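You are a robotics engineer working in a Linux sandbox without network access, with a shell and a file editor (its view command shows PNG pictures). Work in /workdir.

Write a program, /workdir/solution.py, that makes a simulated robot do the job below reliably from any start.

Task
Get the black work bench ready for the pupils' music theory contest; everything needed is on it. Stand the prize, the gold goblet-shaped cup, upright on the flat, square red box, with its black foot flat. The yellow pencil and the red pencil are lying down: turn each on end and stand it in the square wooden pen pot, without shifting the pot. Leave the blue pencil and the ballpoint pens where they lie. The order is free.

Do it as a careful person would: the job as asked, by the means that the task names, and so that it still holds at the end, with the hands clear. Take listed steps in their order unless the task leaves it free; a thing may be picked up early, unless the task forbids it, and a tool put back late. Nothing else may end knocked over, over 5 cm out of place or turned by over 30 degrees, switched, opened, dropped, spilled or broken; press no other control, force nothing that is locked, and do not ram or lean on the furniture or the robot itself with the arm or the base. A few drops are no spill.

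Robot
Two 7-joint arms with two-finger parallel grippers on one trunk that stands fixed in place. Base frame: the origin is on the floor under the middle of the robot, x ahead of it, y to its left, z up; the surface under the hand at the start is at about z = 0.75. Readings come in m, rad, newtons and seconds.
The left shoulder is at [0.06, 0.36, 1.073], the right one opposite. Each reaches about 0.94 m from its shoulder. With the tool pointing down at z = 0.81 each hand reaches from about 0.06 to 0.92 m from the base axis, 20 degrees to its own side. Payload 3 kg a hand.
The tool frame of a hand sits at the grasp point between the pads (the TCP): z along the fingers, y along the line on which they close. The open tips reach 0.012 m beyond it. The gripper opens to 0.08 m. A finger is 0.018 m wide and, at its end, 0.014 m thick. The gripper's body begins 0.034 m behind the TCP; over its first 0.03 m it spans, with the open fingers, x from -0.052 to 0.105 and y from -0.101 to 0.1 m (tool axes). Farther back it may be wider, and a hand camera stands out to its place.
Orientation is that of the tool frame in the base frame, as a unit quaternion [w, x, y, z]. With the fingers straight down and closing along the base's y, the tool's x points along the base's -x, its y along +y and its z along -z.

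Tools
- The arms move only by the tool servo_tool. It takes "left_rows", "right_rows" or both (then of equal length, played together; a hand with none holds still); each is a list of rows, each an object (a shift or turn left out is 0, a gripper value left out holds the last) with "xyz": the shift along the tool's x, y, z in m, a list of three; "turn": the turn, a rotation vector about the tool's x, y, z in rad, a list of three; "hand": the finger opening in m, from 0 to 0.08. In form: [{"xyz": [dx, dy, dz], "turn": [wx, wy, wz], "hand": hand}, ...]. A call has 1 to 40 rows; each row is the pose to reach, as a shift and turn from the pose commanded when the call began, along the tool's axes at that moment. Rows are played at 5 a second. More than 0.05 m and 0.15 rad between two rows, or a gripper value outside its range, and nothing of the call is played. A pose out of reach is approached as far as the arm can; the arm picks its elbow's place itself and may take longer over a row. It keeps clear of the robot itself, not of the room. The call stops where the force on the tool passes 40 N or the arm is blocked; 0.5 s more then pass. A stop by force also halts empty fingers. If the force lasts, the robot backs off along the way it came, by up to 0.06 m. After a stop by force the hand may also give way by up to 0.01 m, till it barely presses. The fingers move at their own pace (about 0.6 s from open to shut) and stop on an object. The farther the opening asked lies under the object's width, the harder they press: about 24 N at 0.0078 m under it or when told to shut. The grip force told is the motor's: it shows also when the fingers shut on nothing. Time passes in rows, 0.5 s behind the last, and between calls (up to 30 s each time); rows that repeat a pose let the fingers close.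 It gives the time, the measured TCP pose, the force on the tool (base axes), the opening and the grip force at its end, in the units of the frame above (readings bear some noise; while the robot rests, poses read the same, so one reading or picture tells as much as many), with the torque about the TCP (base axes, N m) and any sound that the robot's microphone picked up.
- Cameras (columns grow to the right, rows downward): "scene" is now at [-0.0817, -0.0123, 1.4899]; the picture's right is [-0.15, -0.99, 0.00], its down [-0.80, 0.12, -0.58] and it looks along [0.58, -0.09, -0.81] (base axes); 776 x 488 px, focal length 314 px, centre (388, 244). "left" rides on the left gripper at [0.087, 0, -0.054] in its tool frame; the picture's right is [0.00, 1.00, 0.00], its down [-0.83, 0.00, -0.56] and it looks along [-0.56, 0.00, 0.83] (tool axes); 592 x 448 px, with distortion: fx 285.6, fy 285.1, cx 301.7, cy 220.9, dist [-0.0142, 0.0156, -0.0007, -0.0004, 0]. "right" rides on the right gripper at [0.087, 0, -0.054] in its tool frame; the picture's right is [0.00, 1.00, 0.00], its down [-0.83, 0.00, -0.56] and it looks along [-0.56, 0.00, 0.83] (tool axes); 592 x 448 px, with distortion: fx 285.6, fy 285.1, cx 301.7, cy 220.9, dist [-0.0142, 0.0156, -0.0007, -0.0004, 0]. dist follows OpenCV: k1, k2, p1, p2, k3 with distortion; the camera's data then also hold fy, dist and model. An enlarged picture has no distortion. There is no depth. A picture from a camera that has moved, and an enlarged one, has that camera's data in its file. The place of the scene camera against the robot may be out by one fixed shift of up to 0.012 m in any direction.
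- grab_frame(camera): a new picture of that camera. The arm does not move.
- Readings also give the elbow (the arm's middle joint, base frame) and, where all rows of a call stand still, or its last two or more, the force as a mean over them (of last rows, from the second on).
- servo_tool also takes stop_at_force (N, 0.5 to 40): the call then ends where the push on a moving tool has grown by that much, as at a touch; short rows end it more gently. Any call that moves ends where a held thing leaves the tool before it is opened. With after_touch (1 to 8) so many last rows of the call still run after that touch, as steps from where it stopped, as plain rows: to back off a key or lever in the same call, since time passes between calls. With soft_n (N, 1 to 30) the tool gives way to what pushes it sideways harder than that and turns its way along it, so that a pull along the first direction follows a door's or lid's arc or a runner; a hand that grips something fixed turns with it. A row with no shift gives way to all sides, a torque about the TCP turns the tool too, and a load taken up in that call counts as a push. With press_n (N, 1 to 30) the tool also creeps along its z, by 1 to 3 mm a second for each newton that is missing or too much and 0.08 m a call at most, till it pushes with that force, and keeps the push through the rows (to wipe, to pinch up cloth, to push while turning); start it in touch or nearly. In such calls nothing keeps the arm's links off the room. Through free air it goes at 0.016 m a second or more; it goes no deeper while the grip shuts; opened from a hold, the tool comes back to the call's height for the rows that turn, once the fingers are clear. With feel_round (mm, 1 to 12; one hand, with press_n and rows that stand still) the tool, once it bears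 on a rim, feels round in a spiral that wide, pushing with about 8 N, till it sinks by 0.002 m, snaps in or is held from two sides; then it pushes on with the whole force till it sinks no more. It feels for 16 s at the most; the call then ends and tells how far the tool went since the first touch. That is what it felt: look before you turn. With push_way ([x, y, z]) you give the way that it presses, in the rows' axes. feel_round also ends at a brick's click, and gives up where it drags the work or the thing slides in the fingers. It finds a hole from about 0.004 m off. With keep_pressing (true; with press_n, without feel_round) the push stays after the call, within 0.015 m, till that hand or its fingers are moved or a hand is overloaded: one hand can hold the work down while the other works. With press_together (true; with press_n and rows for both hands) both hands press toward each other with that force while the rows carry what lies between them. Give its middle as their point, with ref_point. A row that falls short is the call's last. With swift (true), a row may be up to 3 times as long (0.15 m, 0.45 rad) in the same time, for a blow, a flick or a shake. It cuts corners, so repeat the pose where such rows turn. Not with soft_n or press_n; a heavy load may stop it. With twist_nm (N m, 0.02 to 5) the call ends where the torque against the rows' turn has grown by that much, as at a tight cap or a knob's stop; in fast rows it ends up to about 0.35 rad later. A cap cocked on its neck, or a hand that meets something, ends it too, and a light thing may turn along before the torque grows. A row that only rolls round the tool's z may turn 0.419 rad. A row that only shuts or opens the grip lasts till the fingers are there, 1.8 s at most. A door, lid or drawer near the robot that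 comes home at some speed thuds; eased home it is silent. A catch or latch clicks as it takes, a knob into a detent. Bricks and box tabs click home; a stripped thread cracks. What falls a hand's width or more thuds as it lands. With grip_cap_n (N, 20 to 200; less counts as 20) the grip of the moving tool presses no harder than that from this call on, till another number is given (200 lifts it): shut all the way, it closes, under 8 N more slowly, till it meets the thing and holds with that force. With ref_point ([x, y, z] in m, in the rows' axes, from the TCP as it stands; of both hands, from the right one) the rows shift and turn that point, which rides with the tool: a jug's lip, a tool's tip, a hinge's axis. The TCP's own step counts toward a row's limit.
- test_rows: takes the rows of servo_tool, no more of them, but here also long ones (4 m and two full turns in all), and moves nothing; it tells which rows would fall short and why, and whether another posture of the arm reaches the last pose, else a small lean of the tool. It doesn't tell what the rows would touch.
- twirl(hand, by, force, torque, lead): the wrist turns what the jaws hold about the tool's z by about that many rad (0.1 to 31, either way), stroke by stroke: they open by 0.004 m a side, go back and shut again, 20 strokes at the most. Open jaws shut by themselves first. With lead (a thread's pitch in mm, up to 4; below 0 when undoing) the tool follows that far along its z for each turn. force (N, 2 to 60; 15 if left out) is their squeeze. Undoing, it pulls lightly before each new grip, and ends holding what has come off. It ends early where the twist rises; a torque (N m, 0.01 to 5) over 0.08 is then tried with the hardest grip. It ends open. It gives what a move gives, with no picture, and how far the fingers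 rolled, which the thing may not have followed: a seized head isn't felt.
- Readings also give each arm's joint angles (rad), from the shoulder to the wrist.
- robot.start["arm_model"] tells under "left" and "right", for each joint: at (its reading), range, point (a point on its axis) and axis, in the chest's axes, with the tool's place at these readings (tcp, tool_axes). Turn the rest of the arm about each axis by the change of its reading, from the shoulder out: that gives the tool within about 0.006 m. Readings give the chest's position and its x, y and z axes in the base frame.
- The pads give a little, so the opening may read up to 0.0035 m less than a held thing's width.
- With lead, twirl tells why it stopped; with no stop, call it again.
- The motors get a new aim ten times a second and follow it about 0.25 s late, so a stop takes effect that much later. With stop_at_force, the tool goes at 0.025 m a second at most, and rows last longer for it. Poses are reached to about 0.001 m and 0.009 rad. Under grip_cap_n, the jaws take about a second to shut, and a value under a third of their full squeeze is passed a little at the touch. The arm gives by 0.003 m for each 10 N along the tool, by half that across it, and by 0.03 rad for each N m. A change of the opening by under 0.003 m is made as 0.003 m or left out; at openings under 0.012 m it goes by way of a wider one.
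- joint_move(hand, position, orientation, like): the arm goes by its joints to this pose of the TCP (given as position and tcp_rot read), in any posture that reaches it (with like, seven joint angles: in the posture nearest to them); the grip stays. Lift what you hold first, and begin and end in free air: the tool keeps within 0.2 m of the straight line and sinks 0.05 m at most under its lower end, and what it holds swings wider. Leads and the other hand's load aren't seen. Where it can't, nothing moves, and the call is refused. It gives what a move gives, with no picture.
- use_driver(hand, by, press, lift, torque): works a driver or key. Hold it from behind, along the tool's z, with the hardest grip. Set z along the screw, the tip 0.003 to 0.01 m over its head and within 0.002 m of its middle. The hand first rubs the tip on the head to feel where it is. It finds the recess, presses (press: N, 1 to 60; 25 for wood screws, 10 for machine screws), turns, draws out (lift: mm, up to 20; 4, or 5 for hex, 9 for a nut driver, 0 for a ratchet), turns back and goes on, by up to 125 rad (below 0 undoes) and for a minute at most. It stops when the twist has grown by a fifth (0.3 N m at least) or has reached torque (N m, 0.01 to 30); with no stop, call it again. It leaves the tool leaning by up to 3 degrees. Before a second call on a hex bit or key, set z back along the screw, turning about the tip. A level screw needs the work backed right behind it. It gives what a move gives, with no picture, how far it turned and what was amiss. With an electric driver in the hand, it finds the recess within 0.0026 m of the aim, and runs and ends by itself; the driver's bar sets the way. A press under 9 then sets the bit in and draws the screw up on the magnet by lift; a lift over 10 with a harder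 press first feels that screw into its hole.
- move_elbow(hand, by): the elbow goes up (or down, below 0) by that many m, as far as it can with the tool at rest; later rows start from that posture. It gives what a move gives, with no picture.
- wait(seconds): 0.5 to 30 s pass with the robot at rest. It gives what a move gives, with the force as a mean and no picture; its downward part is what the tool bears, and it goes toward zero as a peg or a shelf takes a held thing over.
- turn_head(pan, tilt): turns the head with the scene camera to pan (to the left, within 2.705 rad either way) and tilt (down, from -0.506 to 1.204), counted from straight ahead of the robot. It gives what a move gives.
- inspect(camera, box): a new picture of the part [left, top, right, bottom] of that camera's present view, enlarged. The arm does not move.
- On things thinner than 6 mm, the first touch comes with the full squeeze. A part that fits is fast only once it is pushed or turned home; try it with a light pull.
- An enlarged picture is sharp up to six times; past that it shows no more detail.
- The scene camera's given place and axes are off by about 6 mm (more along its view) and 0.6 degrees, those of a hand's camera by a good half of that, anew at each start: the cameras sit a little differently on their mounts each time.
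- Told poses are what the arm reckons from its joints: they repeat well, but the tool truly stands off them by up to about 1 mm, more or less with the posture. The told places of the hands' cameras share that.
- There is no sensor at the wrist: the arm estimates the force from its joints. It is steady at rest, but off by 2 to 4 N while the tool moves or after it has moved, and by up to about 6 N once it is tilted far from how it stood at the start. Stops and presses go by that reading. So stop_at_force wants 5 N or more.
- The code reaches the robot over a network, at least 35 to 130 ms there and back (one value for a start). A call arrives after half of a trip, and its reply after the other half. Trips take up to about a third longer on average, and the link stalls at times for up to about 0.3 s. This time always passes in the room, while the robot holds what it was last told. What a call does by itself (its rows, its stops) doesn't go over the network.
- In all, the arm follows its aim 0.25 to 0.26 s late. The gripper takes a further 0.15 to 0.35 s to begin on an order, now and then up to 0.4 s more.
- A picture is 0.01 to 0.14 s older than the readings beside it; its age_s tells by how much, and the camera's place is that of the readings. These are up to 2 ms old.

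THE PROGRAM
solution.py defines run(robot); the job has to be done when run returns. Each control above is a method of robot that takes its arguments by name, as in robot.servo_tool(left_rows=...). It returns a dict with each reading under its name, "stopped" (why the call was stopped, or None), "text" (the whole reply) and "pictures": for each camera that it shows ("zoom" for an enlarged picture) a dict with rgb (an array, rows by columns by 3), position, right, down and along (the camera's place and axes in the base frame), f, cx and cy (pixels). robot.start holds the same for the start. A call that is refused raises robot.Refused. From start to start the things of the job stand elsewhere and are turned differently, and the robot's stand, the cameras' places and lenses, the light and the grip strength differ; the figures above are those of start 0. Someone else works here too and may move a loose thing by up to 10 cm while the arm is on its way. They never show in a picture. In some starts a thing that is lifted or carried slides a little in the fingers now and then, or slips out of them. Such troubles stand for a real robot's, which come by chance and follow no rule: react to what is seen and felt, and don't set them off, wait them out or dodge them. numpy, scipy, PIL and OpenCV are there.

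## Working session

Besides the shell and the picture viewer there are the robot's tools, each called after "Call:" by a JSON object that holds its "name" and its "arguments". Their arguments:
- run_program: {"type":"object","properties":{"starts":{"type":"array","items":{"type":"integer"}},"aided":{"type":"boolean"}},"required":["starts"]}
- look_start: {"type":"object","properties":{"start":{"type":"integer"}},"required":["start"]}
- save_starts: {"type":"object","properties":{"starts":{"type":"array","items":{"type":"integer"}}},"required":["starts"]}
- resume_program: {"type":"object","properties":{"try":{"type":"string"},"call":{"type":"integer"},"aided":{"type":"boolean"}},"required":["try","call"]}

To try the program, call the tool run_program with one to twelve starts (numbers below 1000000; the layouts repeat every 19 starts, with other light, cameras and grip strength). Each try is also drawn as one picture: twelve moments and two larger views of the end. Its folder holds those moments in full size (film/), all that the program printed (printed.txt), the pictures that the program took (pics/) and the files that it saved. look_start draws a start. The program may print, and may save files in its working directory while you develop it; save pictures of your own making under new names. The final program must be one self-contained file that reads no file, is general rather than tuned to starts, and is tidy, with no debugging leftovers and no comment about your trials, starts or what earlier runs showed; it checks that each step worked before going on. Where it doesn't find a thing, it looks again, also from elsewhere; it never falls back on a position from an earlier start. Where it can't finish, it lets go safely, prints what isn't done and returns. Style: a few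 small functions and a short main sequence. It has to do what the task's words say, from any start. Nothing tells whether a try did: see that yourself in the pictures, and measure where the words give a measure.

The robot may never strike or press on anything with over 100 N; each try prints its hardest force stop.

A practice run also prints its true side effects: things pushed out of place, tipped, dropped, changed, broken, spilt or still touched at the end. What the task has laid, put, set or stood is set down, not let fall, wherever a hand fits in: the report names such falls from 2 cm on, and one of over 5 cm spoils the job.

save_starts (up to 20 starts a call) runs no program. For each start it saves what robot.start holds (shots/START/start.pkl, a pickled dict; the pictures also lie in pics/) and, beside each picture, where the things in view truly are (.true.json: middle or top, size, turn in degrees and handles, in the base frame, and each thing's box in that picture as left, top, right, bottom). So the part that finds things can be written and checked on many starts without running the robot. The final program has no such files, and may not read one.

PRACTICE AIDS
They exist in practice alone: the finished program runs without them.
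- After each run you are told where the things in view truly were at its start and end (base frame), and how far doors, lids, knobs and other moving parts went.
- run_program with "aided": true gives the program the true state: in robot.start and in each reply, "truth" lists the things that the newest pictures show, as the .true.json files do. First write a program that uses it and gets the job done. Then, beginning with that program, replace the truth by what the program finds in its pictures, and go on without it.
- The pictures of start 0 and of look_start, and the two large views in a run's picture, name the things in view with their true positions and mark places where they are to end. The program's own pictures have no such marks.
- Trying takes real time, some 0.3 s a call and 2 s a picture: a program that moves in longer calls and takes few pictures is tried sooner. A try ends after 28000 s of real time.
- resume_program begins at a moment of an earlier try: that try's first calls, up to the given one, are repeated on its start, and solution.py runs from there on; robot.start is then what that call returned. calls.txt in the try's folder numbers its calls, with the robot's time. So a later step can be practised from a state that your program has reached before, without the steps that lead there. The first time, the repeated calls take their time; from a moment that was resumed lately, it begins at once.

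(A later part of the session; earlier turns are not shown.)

Call:
{"name": "run_program", "arguments": {"starts": [80001,80002,80003,80004,80005,80006,80007,80008,80009,80010]}}

```text
start 80001: the program ran to its end; ended at 204 s after 130 calls; force stops 0; side effects: none; picture: runs/039_start80001/film.png
truly, at the start (base frame, m): cup trophy middle [0.493, -0.056, 0.85], turned 22.0 degrees; medal box middle [0.52, -0.324, 0.767], turned -135.0 degrees; pencil middle [0.76, 0.202, 0.754], turned -6.0 degrees; pencil middle [0.76, 0.167, 0.754], turned -2.0 degrees; pen pot middle [0.59, 0.08, 0.795], turned 0.0 degrees; pencil middle [0.76, 0.132, 0.754], turned 2.0 degrees; battery tester test key middle [0.713, -0.17, 0.774], slid to -0.0 (shut 0.0, open 0.003); air conditioner remote battery cover middle [0.704, -0.01, 0.78], turned to 0.0 degrees (shut 0.0, open 115.0); battery tester middle [0.748, -0.17, 0.761], turned -90.0 degrees; air conditioner remote cooler key middle [0.752, 0.006, 0.774], slid to -0.0 (shut 0.0, open 0.003); mobile phone home key middle [0.716, -0.307, 0.759], slid to -0.0 (shut 0.0, open 0.001); air conditioner remote warmer key middle [0.776, 0.006, 0.774], slid to -0.0 (shut 0.0, open 0.003); air conditioner remote timer key middle [0.752, -0.026, 0.774], slid to -0.0 (shut 0.0, open 0.003); air conditioner remote power key middle [0.8, 0.006, 0.774], slid to -0.0 (shut 0.0, open 0.003); air conditioner remote middle [0.77, -0.01, 0.761], turned -90.0 degrees; air conditioner remote swing key middle [0.776, -0.026, 0.774], slid to -0.0 (shut 0.0, open 0.003)
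truly, at the end (base frame, m): cup trophy middle [0.515, -0.323, 0.885], turned 22.0 degrees; medal box middle [0.52, -0.324, 0.767], turned -135.0 degrees; pencil middle [0.623, 0.113, 0.835], turned -145.0 degrees; pencil middle [0.557, 0.113, 0.835], turned -54.0 degrees; label printer power key middle [0.724, -0.444, 0.776], slid to -0.0 (shut 0.0, open 0.003); label printer letter z key middle [0.749, -0.442, 0.776], slid to -0.0 (shut 0.0, open 0.003); label printer letter a key middle [0.767, -0.437, 0.776], slid to -0.0 (shut 0.0, open 0.003); mobile phone home key middle [0.716, -0.307, 0.759], slid to -0.0 (shut 0.0, open 0.001); label printer letter s key middle [0.767, -0.454, 0.776], slid to -0.0 (shut 0.0, open 0.003); label printer letter q key middle [0.785, -0.432, 0.776], slid to -0.0 (shut 0.0, open 0.003); label printer letter w key middle [0.785, -0.449, 0.776], slid to -0.0 (shut 0.0, open 0.003); mobile phone middle [0.78, -0.3, 0.754], turned -84.0 degrees; battery tester test key middle [0.713, -0.17, 0.774], slid to -0.0 (shut 0.0, open 0.003); label printer battery cover middle [0.851, -0.455, 0.782], turned to 0.0 degrees (shut 0.0, open 115.0); label printer print key middle [0.724, -0.565, 0.776], slid to -0.0 (shut 0.0, open 0.003); label printer middle [0.812, -0.51, 0.771], turned -90.0 degrees
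truly, parts that move: battery tester test key slides from 0 (shut) to 3 (open) mm: -0 at the start, -0 to -0 on the way, -0 at the end; air conditioner remote battery cover turns from 0 (shut) to 115 (open) degrees: 0 at the start, 0 to 0 on the way, 0 at the end; air conditioner remote cooler key slides from 0 (shut) to 3 (open) mm: -0 at the start, -0 to -0 on the way, -0 at the end; mobile phone home key slides from 0 (shut) to 1 (open) mm: -0 at the start, -0 to -0 on the way, -0 at the end; air conditioner remote warmer key slides from 0 (shut) to 3 (open) mm: -0 at the start, -0 to -0 on the way, -0 at the end; air conditioner remote timer key slides from 0 (shut) to 3 (open) mm: -0 at the start, -0 to -0 on the way, -0 at the end; air conditioner remote power key slides from 0 (shut) to 3 (open) mm: -0 at the start, -0 to -0 on the way, -0 at the end; air conditioner remote swing key slides from 0 (shut) to 3 (open) mm: -0 at the start, -0 to -0 on the way, -0 at the end
All in place.

start 80002: the program ran to its end; ended at 271 s after 165 calls; force stops 0; side effects: none; picture: runs/039_start80002/film.png
truly, at the start (base frame, m): cup trophy middle [0.519, -0.112, 0.85], turned -153.0 degrees; medal box middle [0.64, -0.319, 0.767], turned -131.0 degrees; pencil middle [0.81, 0.152, 0.754], turned -6.0 degrees; pencil middle [0.81, 0.117, 0.754], turned -2.0 degrees; pen pot middle [0.64, 0.03, 0.795], turned 0.0 degrees; battery tester test key middle [0.763, -0.22, 0.774], slid to -0.0 (shut 0.0, open 0.003); pencil middle [0.81, 0.082, 0.754], turned 2.0 degrees; air conditioner remote battery cover middle [0.754, -0.06, 0.78], turned to 0.0 degrees (shut 0.0, open 115.0); mobile phone home key middle [0.766, -0.357, 0.759],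 slid to -0.0 (shut 0.0, open 0.001); battery tester middle [0.798, -0.22, 0.761], turned -90.0 degrees; air conditioner remote cooler key middle [0.802, -0.044, 0.774], slid to -0.0 (shut 0.0, open 0.003); air conditioner remote warmer key middle [0.826, -0.044, 0.774], slid to -0.0 (shut 0.0, open 0.003); air conditioner remote timer key middle [0.802, -0.076, 0.774], slid to -0.0 (shut 0.0, open 0.003)
truly, at the end (base frame, m): cup trophy middle [0.64, -0.322, 0.885], turned -153.0 degrees; medal box middle [0.64, -0.319, 0.767], turned -131.0 degrees; pencil middle [0.607, 0.063, 0.835], turned -58.0 degrees; pencil middle [0.673, 0.063, 0.835], turned -128.0 degrees; mobile phone home key middle [0.766, -0.357, 0.759], slid to -0.0 (shut 0.0, open 0.001); battery tester test key middle [0.763, -0.22, 0.774], slid to -0.0 (shut 0.0, open 0.003); mobile phone middle [0.83, -0.35, 0.754], turned -84.0 degrees; label printer clear key middle [0.774, -0.54, 0.776], slid to -0.0 (shut 0.0, open 0.003); battery tester middle [0.798, -0.22, 0.761], turned -90.0 degrees; battery tester bay spring middle [0.83, -0.195, 0.768], slid to -0.0 (shut 0.0, open 0.003); headphones middle [0.672, 0.595, 0.77], turned 100.0 degrees; label printer battery cover middle [0.901, -0.505, 0.782], turned to 0.0 degrees (shut 0.0, open 115.0)
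truly, parts that move: battery tester test key slides from 0 (shut) to 3 (open) mm: -0 at the start, -0 to -0 on the way, -0 at the end; air conditioner remote battery cover turns from 0 (shut) to 115 (open) degrees: 0 at the start, 0 to 0 on the way, 0 at the end; mobile phone home key slides from 0 (shut) to 1 (open) mm: -0 at the start, -0 to -0 on the way, -0 at the end; air conditioner remote cooler key slides from 0 (shut) to 3 (open) mm: -0 at the start, -0 to -0 on the way, -0 at the end; air conditioner remote warmer key slides from 0 (shut) to 3 (open) mm: -0 at the start, -0 to -0 on the way, -0 at the end; air conditioner remote timer key slides from 0 (shut) to 3 (open) mm: -0 at the start, -0 to -0 on the way, -0 at the end; label printer clear key slides from 0 (shut) to 3 (open) mm: -0 at the start, -0 to -0 on the way, -0 at the end; label printer letter b key slides from 0 (shut) to 3 (open) mm: -0 at the start, -0 to -0 on the way, -0 at the end
While placing the yellow pencil: the planned grasp no longer fits the yellow pencil
All in place.

start 80003: the program ran to its end; ended at 205 s after 131 calls; force stops 0; side effects: none; picture: runs/039_start80003/film.png
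truly, at the start (base frame, m): cup trophy middle [0.445, -0.027, 0.85], turned -118.0 degrees; medal box middle [0.462, -0.332, 0.767], turned 126.0 degrees; pencil middle [0.76, 0.202, 0.754], turned -6.0 degrees; pen pot top [0.59, 0.08, 0.755], turned 0.0 degrees; pencil middle [0.76, 0.167, 0.754], turned -2.0 degrees; battery tester test key middle [0.713, -0.17, 0.774], slid to -0.0 (shut 0.0, open 0.003); mobile phone home key middle [0.716, -0.307, 0.759], slid to -0.0 (shut 0.0, open 0.001); battery tester middle [0.748, -0.17, 0.761], turned -90.0 degrees; battery tester bay spring middle [0.78, -0.145, 0.768], slid to -0.0 (shut 0.0, open 0.003); pen pot middle [0.59, 0.08, 0.795], turned 0.0 degrees; mobile phone middle [0.78, -0.3, 0.754], turned -84.0 degrees; air conditioner remote battery cover middle [0.704, -0.01, 0.78], turned to 0.0 degrees (shut 0.0, open 115.0); label printer power key middle [0.724, -0.444, 0.776], slid to -0.0 (shut 0.0, open 0.003); air conditioner remote timer key middle [0.752, -0.026, 0.774], slid to -0.0 (shut 0.0, open 0.003); label printer letter z key middle [0.749, -0.442, 0.776], slid to -0.0 (shut 0.0, open 0.003); air conditioner remote swing key middle [0.776, -0.026, 0.774], slid to -0.0 (shut 0.0, open 0.003)
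truly, at the end (base frame, m): cup trophy middle [0.46, -0.329, 0.885], turned -118.0 degrees; medal box middle [0.462, -0.332, 0.767], turned 126.0 degrees; pencil middle [0.623, 0.113, 0.835], turned -130.0 degrees; pencil middle [0.557, 0.106, 0.835], turned -18.0 degrees; label printer power key middle [0.724, -0.444, 0.776], slid to -0.0 (shut 0.0, open 0.003); label printer letter z key middle [0.749, -0.442, 0.776], slid to -0.0 (shut 0.0, open 0.003); label printer letter a key middle [0.767, -0.437, 0.776], slid to -0.0 (shut 0.0, open 0.003); mobile phone home key middle [0.716, -0.307, 0.759], slid to -0.0 (shut 0.0, open 0.001); label printer letter s key middle [0.767, -0.454, 0.776], slid to -0.0 (shut 0.0, open 0.003); label printer letter q key middle [0.785, -0.432, 0.776], slid to -0.0 (shut 0.0, open 0.003); label printer letter w key middle [0.785, -0.449, 0.776], slid to -0.0 (shut 0.0, open 0.003); mobile phone middle [0.78, -0.3, 0.754], turned -84.0 degrees; battery tester test key middle [0.713, -0.17, 0.774], slid to -0.0 (shut 0.0, open 0.003); label printer battery cover middle [0.851, -0.455, 0.782], turned to 0.0 degrees (shut 0.0, open 115.0); label printer middle [0.812, -0.51, 0.771], turned -90.0 degrees; battery tester middle [0.748, -0.17, 0.761], turned -90.0 degrees
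truly, parts that move: battery tester test key slides from 0 (shut) to 3 (open) mm: -0 at the start, -0 to -0 on the way, -0 at the end; mobile phone home key slides from 0 (shut) to 1 (open) mm: -0 at the start, -0 to -0 on the way, -0 at the end; battery tester bay spring slides from 0 (shut) to 3 (open) mm: -0 at the start, -0 to -0 on the way, -0 at the end; air conditioner remote battery cover turns from 0 (shut) to 115 (open) degrees: 0 at the start, 0 to 0 on the way, 0 at the end; label printer power key slides from 0 (shut) to 3 (open) mm: -0 at the start, -0 to -0 on the way, -0 at the end; air conditioner remote timer key slides from 0 (shut) to 3 (open) mm: -0 at the start, -0 to -0 on the way, -0 at the end; label printer letter z key slides from 0 (shut) to 3 (open) mm: -0 at the start, -0 to -0 on the way, -0 at the end; air conditioner remote swing key slides from 0 (shut) to 3 (open) mm: -0 at the start, -0 to -0 on the way, -0 at the end
All in place.

start 80004: the program ran to its end; ended at 211 s after 137 calls; force stops 0; side effects: none; picture: runs/039_start80004/film.png
truly, at the start (base frame, m): cup trophy middle [0.669, -0.187, 0.85], turned 79.0 degrees; medal box middle [0.545, -0.221, 0.767], turned 151.0 degrees; pencil middle [0.81, 0.202, 0.754], turned -6.0 degrees; pencil middle [0.81, 0.167, 0.754], turned -2.0 degrees; battery tester test key middle [0.763, -0.17, 0.774], slid to -0.0 (shut 0.0, open 0.003); battery tester middle [0.798, -0.17, 0.761], turned -90.0 degrees; mobile phone home key middle [0.766, -0.307, 0.759], slid to -0.0 (shut 0.0, open 0.001); air conditioner remote battery cover middle [0.754, -0.01, 0.78], turned to 0.0 degrees (shut 0.0, open 115.0); pen pot middle [0.64, 0.08, 0.795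], turned 0.0 degrees; air conditioner remote timer key middle [0.802, -0.026, 0.774], slid to -0.0 (shut 0.0, open 0.003); mobile phone middle [0.83, -0.3, 0.754], turned -84.0 degrees; air conditioner remote swing key middle [0.826, -0.026, 0.774], slid to -0.0 (shut 0.0, open 0.003); air conditioner remote cooler key middle [0.802, 0.006, 0.774], slid to -0.0 (shut 0.0, open 0.003); label printer power key middle [0.774, -0.444, 0.776], slid to -0.0 (shut 0.0, open 0.003); air conditioner remote mode key middle [0.85, -0.026, 0.774], slid to -0.0 (shut 0.0, open 0.003); air conditioner remote middle [0.82, -0.01, 0.761], turned -90.0 degrees
truly, at the end (base frame, m): cup trophy middle [0.542, -0.222, 0.885], turned 80.0 degrees; medal box middle [0.545, -0.221, 0.767], turned 151.0 degrees; pencil middle [0.67, 0.113, 0.835], turned -141.0 degrees; pencil middle [0.607, 0.113, 0.835], turned -48.0 degrees; label printer power key middle [0.774, -0.444, 0.776], slid to -0.0 (shut 0.0, open 0.003); mobile phone home key middle [0.766, -0.307, 0.759], slid to -0.0 (shut 0.0, open 0.001); label printer letter z key middle [0.799, -0.442, 0.776], slid to -0.0 (shut 0.0, open 0.003); label printer clear key middle [0.774, -0.49, 0.776], slid to -0.0 (shut 0.0, open 0.003); label printer letter a key middle [0.817, -0.437, 0.776], slid to -0.0 (shut 0.0, open 0.003); label printer letter q key middle [0.835, -0.432, 0.776], slid to -0.0 (shut 0.0, open 0.003); label printer letter w key middle [0.835, -0.449, 0.776], slid to -0.0 (shut 0.0, open 0.003); battery tester test key middle [0.763, -0.17, 0.774], slid to -0.0 (shut 0.0, open 0.003); mobile phone middle [0.83, -0.3, 0.754], turned -84.0 degrees; label printer print key middle [0.774, -0.565, 0.776], slid to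 -0.0 (shut 0.0, open 0.003); label printer battery cover middle [0.901, -0.455, 0.782], turned to 0.0 degrees (shut 0.0, open 115.0); battery tester middle [0.798, -0.17, 0.761], turned -90.0 degrees
truly, parts that move: battery tester test key slides from 0 (shut) to 3 (open) mm: -0 at the start, -0 to -0 on the way, -0 at the end; mobile phone home key slides from 0 (shut) to 1 (open) mm: -0 at the start, -0 to -0 on the way, -0 at the end; air conditioner remote battery cover turns from 0 (shut) to 115 (open) degrees: 0 at the start, 0 to 0 on the way, 0 at the end; air conditioner remote timer key slides from 0 (shut) to 3 (open) mm: -0 at the start, -0 to -0 on the way, -0 at the end; air conditioner remote swing key slides from 0 (shut) to 3 (open) mm: -0 at the start, -0 to -0 on the way, -0 at the end; air conditioner remote cooler key slides from 0 (shut) to 3 (open) mm: -0 at the start, -0 to -0 on the way, -0 at the end; label printer power key slides from 0 (shut) to 3 (open) mm: -0 at the start, -0 to -0 on the way, -0 at the end; air conditioner remote mode key slides from 0 (shut) to 3 (open) mm: -0 at the start, -0 to -0 on the way, -0 at the end
All in place.

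start 80005: the program ran to its end; ended at 210 s after 128 calls; force stops 0; side effects: none; picture: runs/039_start80005/film.png
truly, at the start (base frame, m): cup trophy middle [0.509, -0.083, 0.85], turned 14.0 degrees; medal box middle [0.44, -0.295, 0.767], turned 75.0 degrees; pencil middle [0.76, 0.202, 0.754], turned -6.0 degrees; pencil middle [0.76, 0.167, 0.754], turned -2.0 degrees; mobile phone home key middle [0.716, -0.307, 0.759], slid to -0.0 (shut 0.0, open 0.001); pen pot middle [0.59, 0.08, 0.795], turned 0.0 degrees; battery tester test key middle [0.713, -0.17, 0.774], slid to -0.0 (shut 0.0, open 0.003); label printer power key middle [0.724, -0.444, 0.776], slid to -0.0 (shut 0.0, open 0.003); label printer letter z key middle [0.749, -0.442, 0.776], slid to -0.0 (shut 0.0, open 0.003); battery tester middle [0.748, -0.17, 0.761], turned -90.0 degrees; mobile phone middle [0.78, -0.3, 0.754], turned -84.0 degrees; label printer letter x key middle [0.749, -0.459, 0.776], slid to -0.0 (shut 0.0, open 0.003); label printer letter a key middle [0.767, -0.437, 0.776], slid to -0.0 (shut 0.0, open 0.003); label printer clear key middle [0.724, -0.49, 0.776], slid to -0.0 (shut 0.0, open 0.003); label printer letter s key middle [0.767, -0.454, 0.776], slid to -0.0 (shut 0.0, open 0.003); label printer letter c key middle [0.749, -0.476, 0.776], slid to -0.0 (shut 0.0, open 0.003)
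truly, at the end (base frame, m): cup trophy middle [0.437, -0.294, 0.885], turned 13.0 degrees; medal box middle [0.44, -0.295, 0.767], turned 75.0 degrees; pencil middle [0.623, 0.113, 0.835], turned -133.0 degrees; pencil middle [0.56, 0.113, 0.835], turned -65.0 degrees; label printer power key middle [0.724, -0.444, 0.776], slid to -0.0 (shut 0.0, open 0.003); label printer letter z key middle [0.749, -0.442, 0.776], slid to -0.0 (shut 0.0, open 0.003); label printer letter a key middle [0.767, -0.437, 0.776], slid to -0.0 (shut 0.0, open 0.003); mobile phone home key middle [0.716, -0.307, 0.759], slid to -0.0 (shut 0.0, open 0.001); label printer letter q key middle [0.785, -0.432, 0.776], slid to -0.0 (shut 0.0, open 0.003); label printer clear key middle [0.724, -0.49, 0.776], slid to -0.0 (shut 0.0, open 0.003); label printer letter w key middle [0.785, -0.449, 0.776], slid to -0.0 (shut 0.0, open 0.003); mobile phone middle [0.78, -0.3, 0.754], turned -84.0 degrees; battery tester test key middle [0.713, -0.17, 0.774], slid to -0.0 (shut 0.0, open 0.003); label printer battery cover middle [0.851, -0.455, 0.782], turned to 0.0 degrees (shut 0.0, open 115.0); label printer print key middle [0.724, -0.565, 0.776], slid to -0.0 (shut 0.0, open 0.003); label printer middle [0.812, -0.51, 0.771], turned -90.0 degrees
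truly, parts that move: mobile phone home key slides from 0 (shut) to 1 (open) mm: -0 at the start, -0 to -0 on the way, -0 at the end; battery tester test key slides from 0 (shut) to 3 (open) mm: -0 at the start, -0 to -0 on the way, -0 at the end; label printer power key slides from 0 (shut) to 3 (open) mm: -0 at the start, -0 to -0 on the way, -0 at the end; label printer letter z key slides from 0 (shut) to 3 (open) mm: -0 at the start, -0 to -0 on the way, -0 at the end; label printer letter x key slides from 0 (shut) to 3 (open) mm: -0 at the start, -0 to -0 on the way, -0 at the end; label printer letter a key slides from 0 (shut) to 3 (open) mm: -0 at the start, -0 to -0 on the way, -0 at the end; label printer clear key slides from 0 (shut) to 3 (open) mm: -0 at the start, -0 to -0 on the way, -0 at the end; label printer letter s key slides from 0 (shut) to 3 (open) mm: -0 at the start, -0 to -0 on the way, -0 at the end
All in place.

start 80006: the program ran to its end; ended at 204 s after 129 calls; force stops 0; side effects: none; picture: runs/039_start80006/film.png
truly, at the start (base frame, m): cup trophy middle [0.41, -0.208, 0.85], turned -38.0 degrees; medal box middle [0.57, -0.372, 0.767], turned 92.0 degrees; pencil middle [0.71, 0.202, 0.754], turned -6.0 degrees; pen pot top [0.54, 0.08, 0.755], turned 0.0 degrees; pencil middle [0.71, 0.167, 0.754], turned -2.0 degrees; pen pot middle [0.54, 0.08, 0.795], turned 0.0 degrees; battery tester test key middle [0.663, -0.17, 0.774], slid to -0.0 (shut 0.0, open 0.003); battery tester middle [0.698, -0.17, 0.761], turned -90.0 degrees; pencil middle [0.71, 0.132, 0.754], turned 2.0 degrees; mobile phone home key middle [0.666, -0.307, 0.759], slid to -0.0 (shut 0.0, open 0.001); air conditioner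 remote battery cover middle [0.654, -0.01, 0.78], turned to 0.0 degrees (shut 0.0, open 115.0); battery tester bay spring middle [0.73, -0.145, 0.768], slid to -0.0 (shut 0.0, open 0.003); air conditioner remote cooler key middle [0.702, 0.006, 0.774], slid to -0.0 (shut 0.0, open 0.003); air conditioner remote timer key middle [0.702, -0.026, 0.774], slid to -0.0 (shut 0.0, open 0.003); mobile phone middle [0.73, -0.3, 0.754], turned -84.0 degrees; air conditioner remote warmer key middle [0.726, 0.006, 0.774], slid to -0.0 (shut 0.0, open 0.003)
truly, at the end (base frame, m): cup trophy middle [0.568, -0.372, 0.885], turned -39.0 degrees; medal box middle [0.57, -0.372, 0.767], turned 91.0 degrees; pencil middle [0.573, 0.107, 0.835], turned -166.0 degrees; pen pot top [0.54, 0.08, 0.755], turned 0.0 degrees; pencil middle [0.507, 0.113, 0.835], turned -49.0 degrees; label printer power key middle [0.674, -0.444, 0.776], slid to -0.0 (shut 0.0, open 0.003); label printer letter z key middle [0.699, -0.442, 0.776], slid to -0.0 (shut 0.0, open 0.003); label printer letter a key middle [0.717, -0.437, 0.776], slid to -0.0 (shut 0.0, open 0.003); label printer letter q key middle [0.735, -0.432, 0.776], slid to -0.0 (shut 0.0, open 0.003); label printer letter w key middle [0.735, -0.449, 0.776], slid to -0.0 (shut 0.0, open 0.003); mobile phone home key middle [0.666, -0.307, 0.759], slid to -0.0 (shut 0.0, open 0.001); label printer clear key middle [0.674, -0.49, 0.776], slid to -0.0 (shut 0.0, open 0.003); mobile phone middle [0.73, -0.3, 0.754], turned -84.0 degrees; label printer battery cover middle [0.801, -0.455, 0.782], turned to 0.0 degrees (shut 0.0, open 115.0); battery tester test key middle [0.663, -0.17, 0.774], slid to -0.0 (shut 0.0, open 0.003); label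 printer middle [0.762, -0.51, 0.771], turned -90.0 degrees
truly, parts that move: battery tester test key slides from 0 (shut) to 3 (open) mm: -0 at the start, -0 to -0 on the way, -0 at the end; mobile phone home key slides from 0 (shut) to 1 (open) mm: -0 at the start, -0 to -0 on the way, -0 at the end; air conditioner remote battery cover turns from 0 (shut) to 115 (open) degrees: 0 at the start, 0 to 0 on the way, 0 at the end; battery tester bay spring slides from 0 (shut) to 3 (open) mm: -0 at the start, -0 to -0 on the way, -0 at the end; air conditioner remote cooler key slides from 0 (shut) to 3 (open) mm: -0 at the start, -0 to -0 on the way, -0 at the end; air conditioner remote timer key slides from 0 (shut) to 3 (open) mm: -0 at the start, -0 to -0 on the way, -0 at the end; air conditioner remote warmer key slides from 0 (shut) to 3 (open) mm: -0 at the start, -0 to -0 on the way, -0 at the end; air conditioner remote swing key slides from 0 (shut) to 3 (open) mm: -0 at the start, -0 to -0 on the way, -0 at the end
All in place.

start 80007: the program ran to its end; ended at 214 s after 131 calls; force stops 0; side effects: none; picture: runs/039_start80007/film.png
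truly, at the start (base frame, m): cup trophy middle [0.684, -0.183, 0.85], turned 66.0 degrees; medal box middle [0.487, -0.197, 0.767], turned 179.0 degrees; pencil middle [0.81, 0.202, 0.754], turned -6.0 degrees; pen pot top [0.64, 0.08, 0.755], turned 0.0 degrees; pencil middle [0.81, 0.167, 0.754], turned -2.0 degrees; pen pot middle [0.64, 0.08, 0.795], turned 0.0 degrees; mobile phone home key middle [0.766, -0.307, 0.759], slid to -0.0 (shut 0.0, open 0.001); battery tester test key middle [0.763, -0.17, 0.774], slid to -0.0 (shut 0.0, open 0.003); label printer power key middle [0.774, -0.444, 0.776], slid to -0.0 (shut 0.0, open 0.003); battery tester middle [0.798, -0.17, 0.761], turned -90.0 degrees; label printer letter z key middle [0.799, -0.442, 0.776], slid to -0.0 (shut 0.0, open 0.003); mobile phone middle [0.83, -0.3, 0.754], turned -84.0 degrees; pencil middle [0.81, 0.132, 0.754], turned 2.0 degrees; label printer letter x key middle [0.799, -0.459, 0.776], slid to -0.0 (shut 0.0, open 0.003); label printer letter a key middle [0.817, -0.437, 0.776], slid to -0.0 (shut 0.0, open 0.003); label printer clear key middle [0.774, -0.49, 0.776], slid to -0.0 (shut 0.0, open 0.003)
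truly, at the end (base frame, m): cup trophy middle [0.485, -0.198, 0.885], turned 66.0 degrees; medal box middle [0.487, -0.197, 0.767], turned 179.0 degrees; pencil middle [0.673, 0.113, 0.835], turned -127.0 degrees; pencil middle [0.607, 0.113, 0.835], turned -66.0 degrees; label printer power key middle [0.774, -0.444, 0.776], slid to -0.0 (shut 0.0, open 0.003); label printer letter z key middle [0.799, -0.442, 0.776], slid to -0.0 (shut 0.0, open 0.003); mobile phone home key middle [0.766, -0.307, 0.759], slid to -0.0 (shut 0.0, open 0.001); label printer clear key middle [0.774, -0.49, 0.776], slid to -0.0 (shut 0.0, open 0.003); label printer letter a key middle [0.817, -0.437, 0.776], slid to -0.0 (shut 0.0, open 0.003); label printer letter q key middle [0.835, -0.432, 0.776], slid to -0.0 (shut 0.0, open 0.003); label printer letter w key middle [0.835, -0.449, 0.776], slid to -0.0 (shut 0.0, open 0.003); battery tester test key middle [0.763, -0.17, 0.774], slid to -0.0 (shut 0.0, open 0.003); mobile phone middle [0.83, -0.3, 0.754], turned -84.0 degrees; label printer print key middle [0.774, -0.565, 0.776], slid to -0.0 (shut 0.0, open 0.003); label printer battery cover middle [0.901, -0.455, 0.782], turned to 0.0 degrees (shut 0.0, open 115.0); battery tester middle [0.798, -0.17, 0.761], turned -90.0 degrees
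truly, parts that move: mobile phone home key slides from 0 (shut) to 1 (open) mm: -0 at the start, -0 to -0 on the way, -0 at the end; battery tester test key slides from 0 (shut) to 3 (open) mm: -0 at the start, -0 to -0 on the way, -0 at the end; label printer power key slides from 0 (shut) to 3 (open) mm: -0 at the start, -0 to -0 on the way, -0 at the end; label printer letter z key slides from 0 (shut) to 3 (open) mm: -0 at the start, -0 to -0 on the way, -0 at the end; label printer letter x key slides from 0 (shut) to 3 (open) mm: -0 at the start, -0 to -0 on the way, -0 at the end; label printer letter a key slides from 0 (shut) to 3 (open) mm: -0 at the start, -0 to -0 on the way, -0 at the end; label printer clear key slides from 0 (shut) to 3 (open) mm: -0 at the start, -0 to -0 on the way, -0 at the end; label printer letter s key slides from 0 (shut) to 3 (open) mm: -0 at the start, -0 to -0 on the way, -0 at the end
All in place.

start 80008: the program ran to its end; ended at 213 s after 137 calls; force stops 0; side effects: none; picture: runs/039_start80008/film.png
truly, at the start (base frame, m): cup trophy middle [0.413, -0.003, 0.85], turned 39.0 degrees; medal box middle [0.391, -0.248, 0.767], turned -68.0 degrees; pencil middle [0.71, 0.202, 0.754], turned -6.0 degrees; pencil middle [0.71, 0.167, 0.754], turned -2.0 degrees; battery tester test key middle [0.663, -0.17, 0.774], slid to -0.0 (shut 0.0, open 0.003); battery tester middle [0.698, -0.17, 0.761], turned -90.0 degrees; battery tester bay spring middle [0.73, -0.145, 0.768], slid to -0.0 (shut 0.0, open 0.003); pen pot middle [0.54, 0.08, 0.795], turned 0.0 degrees; air conditioner remote battery cover middle [0.654, -0.01, 0.78], turned to 0.0 degrees (shut 0.0, open 115.0);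 mobile phone home key middle [0.666, -0.307, 0.759], slid to -0.0 (shut 0.0, open 0.001); air conditioner remote timer key middle [0.702, -0.026, 0.774], slid to -0.0 (shut 0.0, open 0.003); air conditioner remote swing key middle [0.726, -0.026, 0.774], slid to -0.0 (shut 0.0, open 0.003); air conditioner remote cooler key middle [0.702, 0.006, 0.774], slid to -0.0 (shut 0.0, open 0.003); mobile phone middle [0.73, -0.3, 0.754], turned -84.0 degrees; air conditioner remote mode key middle [0.75, -0.026, 0.774], slid to -0.0 (shut 0.0, open 0.003); pencil middle [0.71, 0.132, 0.754], turned 2.0 degrees
truly, at the end (base frame, m): cup trophy middle [0.388, -0.246, 0.885], turned 39.0 degrees; medal box middle [0.391, -0.248, 0.767], turned -68.0 degrees; pencil middle [0.573, 0.113, 0.835], turned -135.0 degrees; pencil middle [0.507, 0.113, 0.835], turned -44.0 degrees; label printer power key middle [0.674, -0.444, 0.776], slid to -0.0 (shut 0.0, open 0.003); label printer letter z key middle [0.699, -0.442, 0.776], slid to -0.0 (shut 0.0, open 0.003); label printer letter a key middle [0.717, -0.437, 0.776], slid to -0.0 (shut 0.0, open 0.003); label printer letter q key middle [0.735, -0.432, 0.776], slid to -0.0 (shut 0.0, open 0.003); mobile phone home key middle [0.666, -0.307, 0.759], slid to -0.0 (shut 0.0, open 0.001); label printer clear key middle [0.674, -0.49, 0.776], slid to -0.0 (shut 0.0, open 0.003); mobile phone middle [0.73, -0.3, 0.754], turned -84.0 degrees; label printer battery cover middle [0.801, -0.455, 0.782], turned to 0.0 degrees (shut 0.0, open 115.0); battery tester test key middle [0.663, -0.17, 0.774], slid to -0.0 (shut 0.0, open 0.003); label printer middle [0.762, -0.51, 0.771], turned -90.0 degrees; battery tester middle [0.698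, -0.17, 0.761], turned -90.0 degrees; battery tester bay spring middle [0.73, -0.145, 0.768], slid to -0.0 (shut 0.0, open 0.003)
truly, parts that move: battery tester test key slides from 0 (shut) to 3 (open) mm: -0 at the start, -0 to -0 on the way, -0 at the end; battery tester bay spring slides from 0 (shut) to 3 (open) mm: -0 at the start, -0 to -0 on the way, -0 at the end; air conditioner remote battery cover turns from 0 (shut) to 115 (open) degrees: 0 at the start, 0 to 0 on the way, 0 at the end; mobile phone home key slides from 0 (shut) to 1 (open) mm: -0 at the start, -0 to -0 on the way, -0 at the end; air conditioner remote timer key slides from 0 (shut) to 3 (open) mm: -0 at the start, -0 to -0 on the way, -0 at the end; air conditioner remote swing key slides from 0 (shut) to 3 (open) mm: -0 at the start, -0 to -0 on the way, -0 at the end; air conditioner remote cooler key slides from 0 (shut) to 3 (open) mm: -0 at the start, -0 to -0 on the way, -0 at the end; air conditioner remote mode key slides from 0 (shut) to 3 (open) mm: -0 at the start, -0 to -0 on the way, -0 at the end
All in place.

start 80009: the program ran to its end; ended at 199 s after 126 calls; force stops 0; side effects: none; picture: runs/039_start80009/film.png
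truly, at the start (base frame, m): cup trophy middle [0.576, -0.12, 0.85], turned 92.0 degrees; medal box middle [0.609, -0.304, 0.767], turned -135.0 degrees; pencil middle [0.76, 0.202, 0.754], turned -6.0 degrees; pencil middle [0.76, 0.167, 0.754], turned -2.0 degrees; pen pot middle [0.59, 0.08, 0.795], turned 0.0 degrees; battery tester test key middle [0.713, -0.17, 0.774], slid to -0.0 (shut 0.0, open 0.003); mobile phone home key middle [0.716, -0.307, 0.759], slid to -0.0 (shut 0.0, open 0.001); battery tester middle [0.748, -0.17, 0.761], turned -90.0 degrees; label printer power key middle [0.724, -0.444, 0.776], slid to -0.0 (shut 0.0, open 0.003); mobile phone middle [0.78, -0.3, 0.754], turned -84.0 degrees; label printer letter z key middle [0.749, -0.442, 0.776], slid to -0.0 (shut 0.0, open 0.003); battery tester bay spring middle [0.78, -0.145, 0.768], slid to -0.0 (shut 0.0, open 0.003); label printer letter a key middle [0.767, -0.437, 0.776], slid to -0.0 (shut 0.0, open 0.003); label printer letter x key middle [0.749, -0.459, 0.776], slid to -0.0 (shut 0.0, open 0.003); label printer letter q key middle [0.785, -0.432, 0.776], slid to -0.0 (shut 0.0, open 0.003); label printer letter s key middle [0.767, -0.454, 0.776], slid to -0.0 (shut 0.0, open 0.003)
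truly, at the end (base frame, m): cup trophy middle [0.604, -0.303, 0.885], turned 92.0 degrees; medal box middle [0.609, -0.304, 0.767], turned -135.0 degrees; pencil middle [0.623, 0.113, 0.835], turned -131.0 degrees; pencil middle [0.557, 0.113, 0.835], turned -52.0 degrees; label printer power key middle [0.724, -0.444, 0.776], slid to -0.0 (shut 0.0, open 0.003); label printer letter z key middle [0.749, -0.442, 0.776], slid to -0.0 (shut 0.0, open 0.003); label printer letter a key middle [0.767, -0.437, 0.776], slid to -0.0 (shut 0.0, open 0.003); mobile phone home key middle [0.716, -0.307, 0.759], slid to -0.0 (shut 0.0, open 0.001); label printer letter q key middle [0.785, -0.432, 0.776], slid to -0.0 (shut 0.0, open 0.003); label printer clear key middle [0.724, -0.49, 0.776], slid to -0.0 (shut 0.0, open 0.003); mobile phone middle [0.78, -0.3, 0.754], turned -84.0 degrees; battery tester test key middle [0.713, -0.17, 0.774], slid to -0.0 (shut 0.0, open 0.003); label printer battery cover middle [0.851, -0.455, 0.782], turned to 0.0 degrees (shut 0.0, open 115.0); label printer print key middle [0.724, -0.565, 0.776], slid to -0.0 (shut 0.0, open 0.003); label printer middle [0.812, -0.51, 0.771], turned -90.0 degrees; battery tester middle [0.748, -0.17, 0.761], turned -90.0 degrees
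truly, parts that move: battery tester test key slides from 0 (shut) to 3 (open) mm: -0 at the start, -0 to -0 on the way, -0 at the end; mobile phone home key slides from 0 (shut) to 1 (open) mm: -0 at the start, -0 to -0 on the way, -0 at the end; label printer power key slides from 0 (shut) to 3 (open) mm: -0 at the start, -0 to -0 on the way, -0 at the end; label printer letter z key slides from 0 (shut) to 3 (open) mm: -0 at the start, -0 to -0 on the way, -0 at the end; battery tester bay spring slides from 0 (shut) to 3 (open) mm: -0 at the start, -0 to -0 on the way, -0 at the end; label printer letter a key slides from 0 (shut) to 3 (open) mm: -0 at the start, -0 to -0 on the way, -0 at the end; label printer letter x key slides from 0 (shut) to 3 (open) mm: -0 at the start, -0 to -0 on the way, -0 at the end; label printer letter q key slides from 0 (shut) to 3 (open) mm: -0 at the start, -0 to -0 on the way, -0 at the end
All in place.

start 80010: the program ran to its end; ended at 264 s after 162 calls; force stops 0; side effects: none; picture: runs/039_start80010/film.png
truly, at the start (base frame, m): cup trophy middle [0.494, -0.011, 0.85], turned -154.0 degrees; medal box middle [0.541, -0.335, 0.767], turned 4.0 degrees; pencil middle [0.76, 0.252, 0.754], turned -6.0 degrees; pen pot top [0.59, 0.13, 0.755], turned 0.0 degrees; pencil middle [0.76, 0.217, 0.754], turned -2.0 degrees; pen pot middle [0.59, 0.13, 0.795], turned 0.0 degrees; mobile phone home key middle [0.716, -0.257, 0.759], slid to -0.0 (shut 0.0, open 0.001); battery tester test key middle [0.713, -0.12, 0.774], slid to -0.0 (shut 0.0, open 0.003); label printer power key middle [0.724, -0.394, 0.776], slid to -0.0 (shut 0.0, open 0.003); battery tester middle [0.748, -0.12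, 0.761], turned -90.0 degrees; label printer letter z key middle [0.749, -0.392, 0.776], slid to -0.0 (shut 0.0, open 0.003); mobile phone middle [0.78, -0.25, 0.754], turned -84.0 degrees; label printer letter a key middle [0.767, -0.387, 0.776], slid to -0.0 (shut 0.0, open 0.003); label printer letter x key middle [0.749, -0.409, 0.776], slid to -0.0 (shut 0.0, open 0.003); label printer clear key middle [0.724, -0.44, 0.776], slid to -0.0 (shut 0.0, open 0.003); label printer letter s key middle [0.767, -0.404, 0.776], slid to -0.0 (shut 0.0, open 0.003)
truly, at the end (base frame, m): cup trophy middle [0.538, -0.334, 0.885], turned -153.0 degrees; medal box middle [0.541, -0.335, 0.767], turned 4.0 degrees; pencil middle [0.557, 0.163, 0.835], turned -50.0 degrees; pen pot top [0.59, 0.13, 0.755], turned 0.0 degrees; pencil middle [0.623, 0.163, 0.835], turned -135.0 degrees; label printer power key middle [0.724, -0.394, 0.776], slid to -0.0 (shut 0.0, open 0.003); label printer letter z key middle [0.749, -0.392, 0.776], slid to -0.0 (shut 0.0, open 0.003); label printer letter x key middle [0.749, -0.409, 0.776], slid to -0.0 (shut 0.0, open 0.003); label printer clear key middle [0.724, -0.44, 0.776], slid to -0.0 (shut 0.0, open 0.003); label printer letter a key middle [0.767, -0.387, 0.776], slid to -0.0 (shut 0.0, open 0.003); label printer letter c key middle [0.749, -0.426, 0.776], slid to -0.0 (shut 0.0, open 0.003); label printer letter s key middle [0.767, -0.404, 0.776], slid to -0.0 (shut 0.0, open 0.003); label printer letter v key middle [0.749, -0.443, 0.776], slid to -0.0 (shut 0.0, open 0.003); label printer letter d key middle [0.767, -0.421, 0.776], slid to -0.0 (shut 0.0, open 0.003); label printer letter q key middle [0.785, -0.382, 0.776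], slid to -0.0 (shut 0.0, open 0.003); label printer letter w key middle [0.785, -0.399, 0.776], slid to -0.0 (shut 0.0, open 0.003)
truly, parts that move: mobile phone home key slides from 0 (shut) to 1 (open) mm: -0 at the start, -0 to -0 on the way, -0 at the end; battery tester test key slides from 0 (shut) to 3 (open) mm: -0 at the start, -0 to -0 on the way, -0 at the end; label printer power key slides from 0 (shut) to 3 (open) mm: -0 at the start, -0 to -0 on the way, -0 at the end; label printer letter z key slides from 0 (shut) to 3 (open) mm: -0 at the start, -0 to -0 on the way, -0 at the end; label printer letter a key slides from 0 (shut) to 3 (open) mm: -0 at the start, -0 to -0 on the way, -0 at the end; label printer letter x key slides from 0 (shut) to 3 (open) mm: -0 at the start, -0 to -0 on the way, -0 at the end; label printer clear key slides from 0 (shut) to 3 (open) mm: -0 at the start, -0 to -0 on the way, -0 at the end; label printer letter s key slides from 0 (shut) to 3 (open) mm: -0 at the start, -0 to -0 on the way, -0 at the end
While placing the yellow pencil: the planned grasp no longer fits the yellow pencil
All in place.
```

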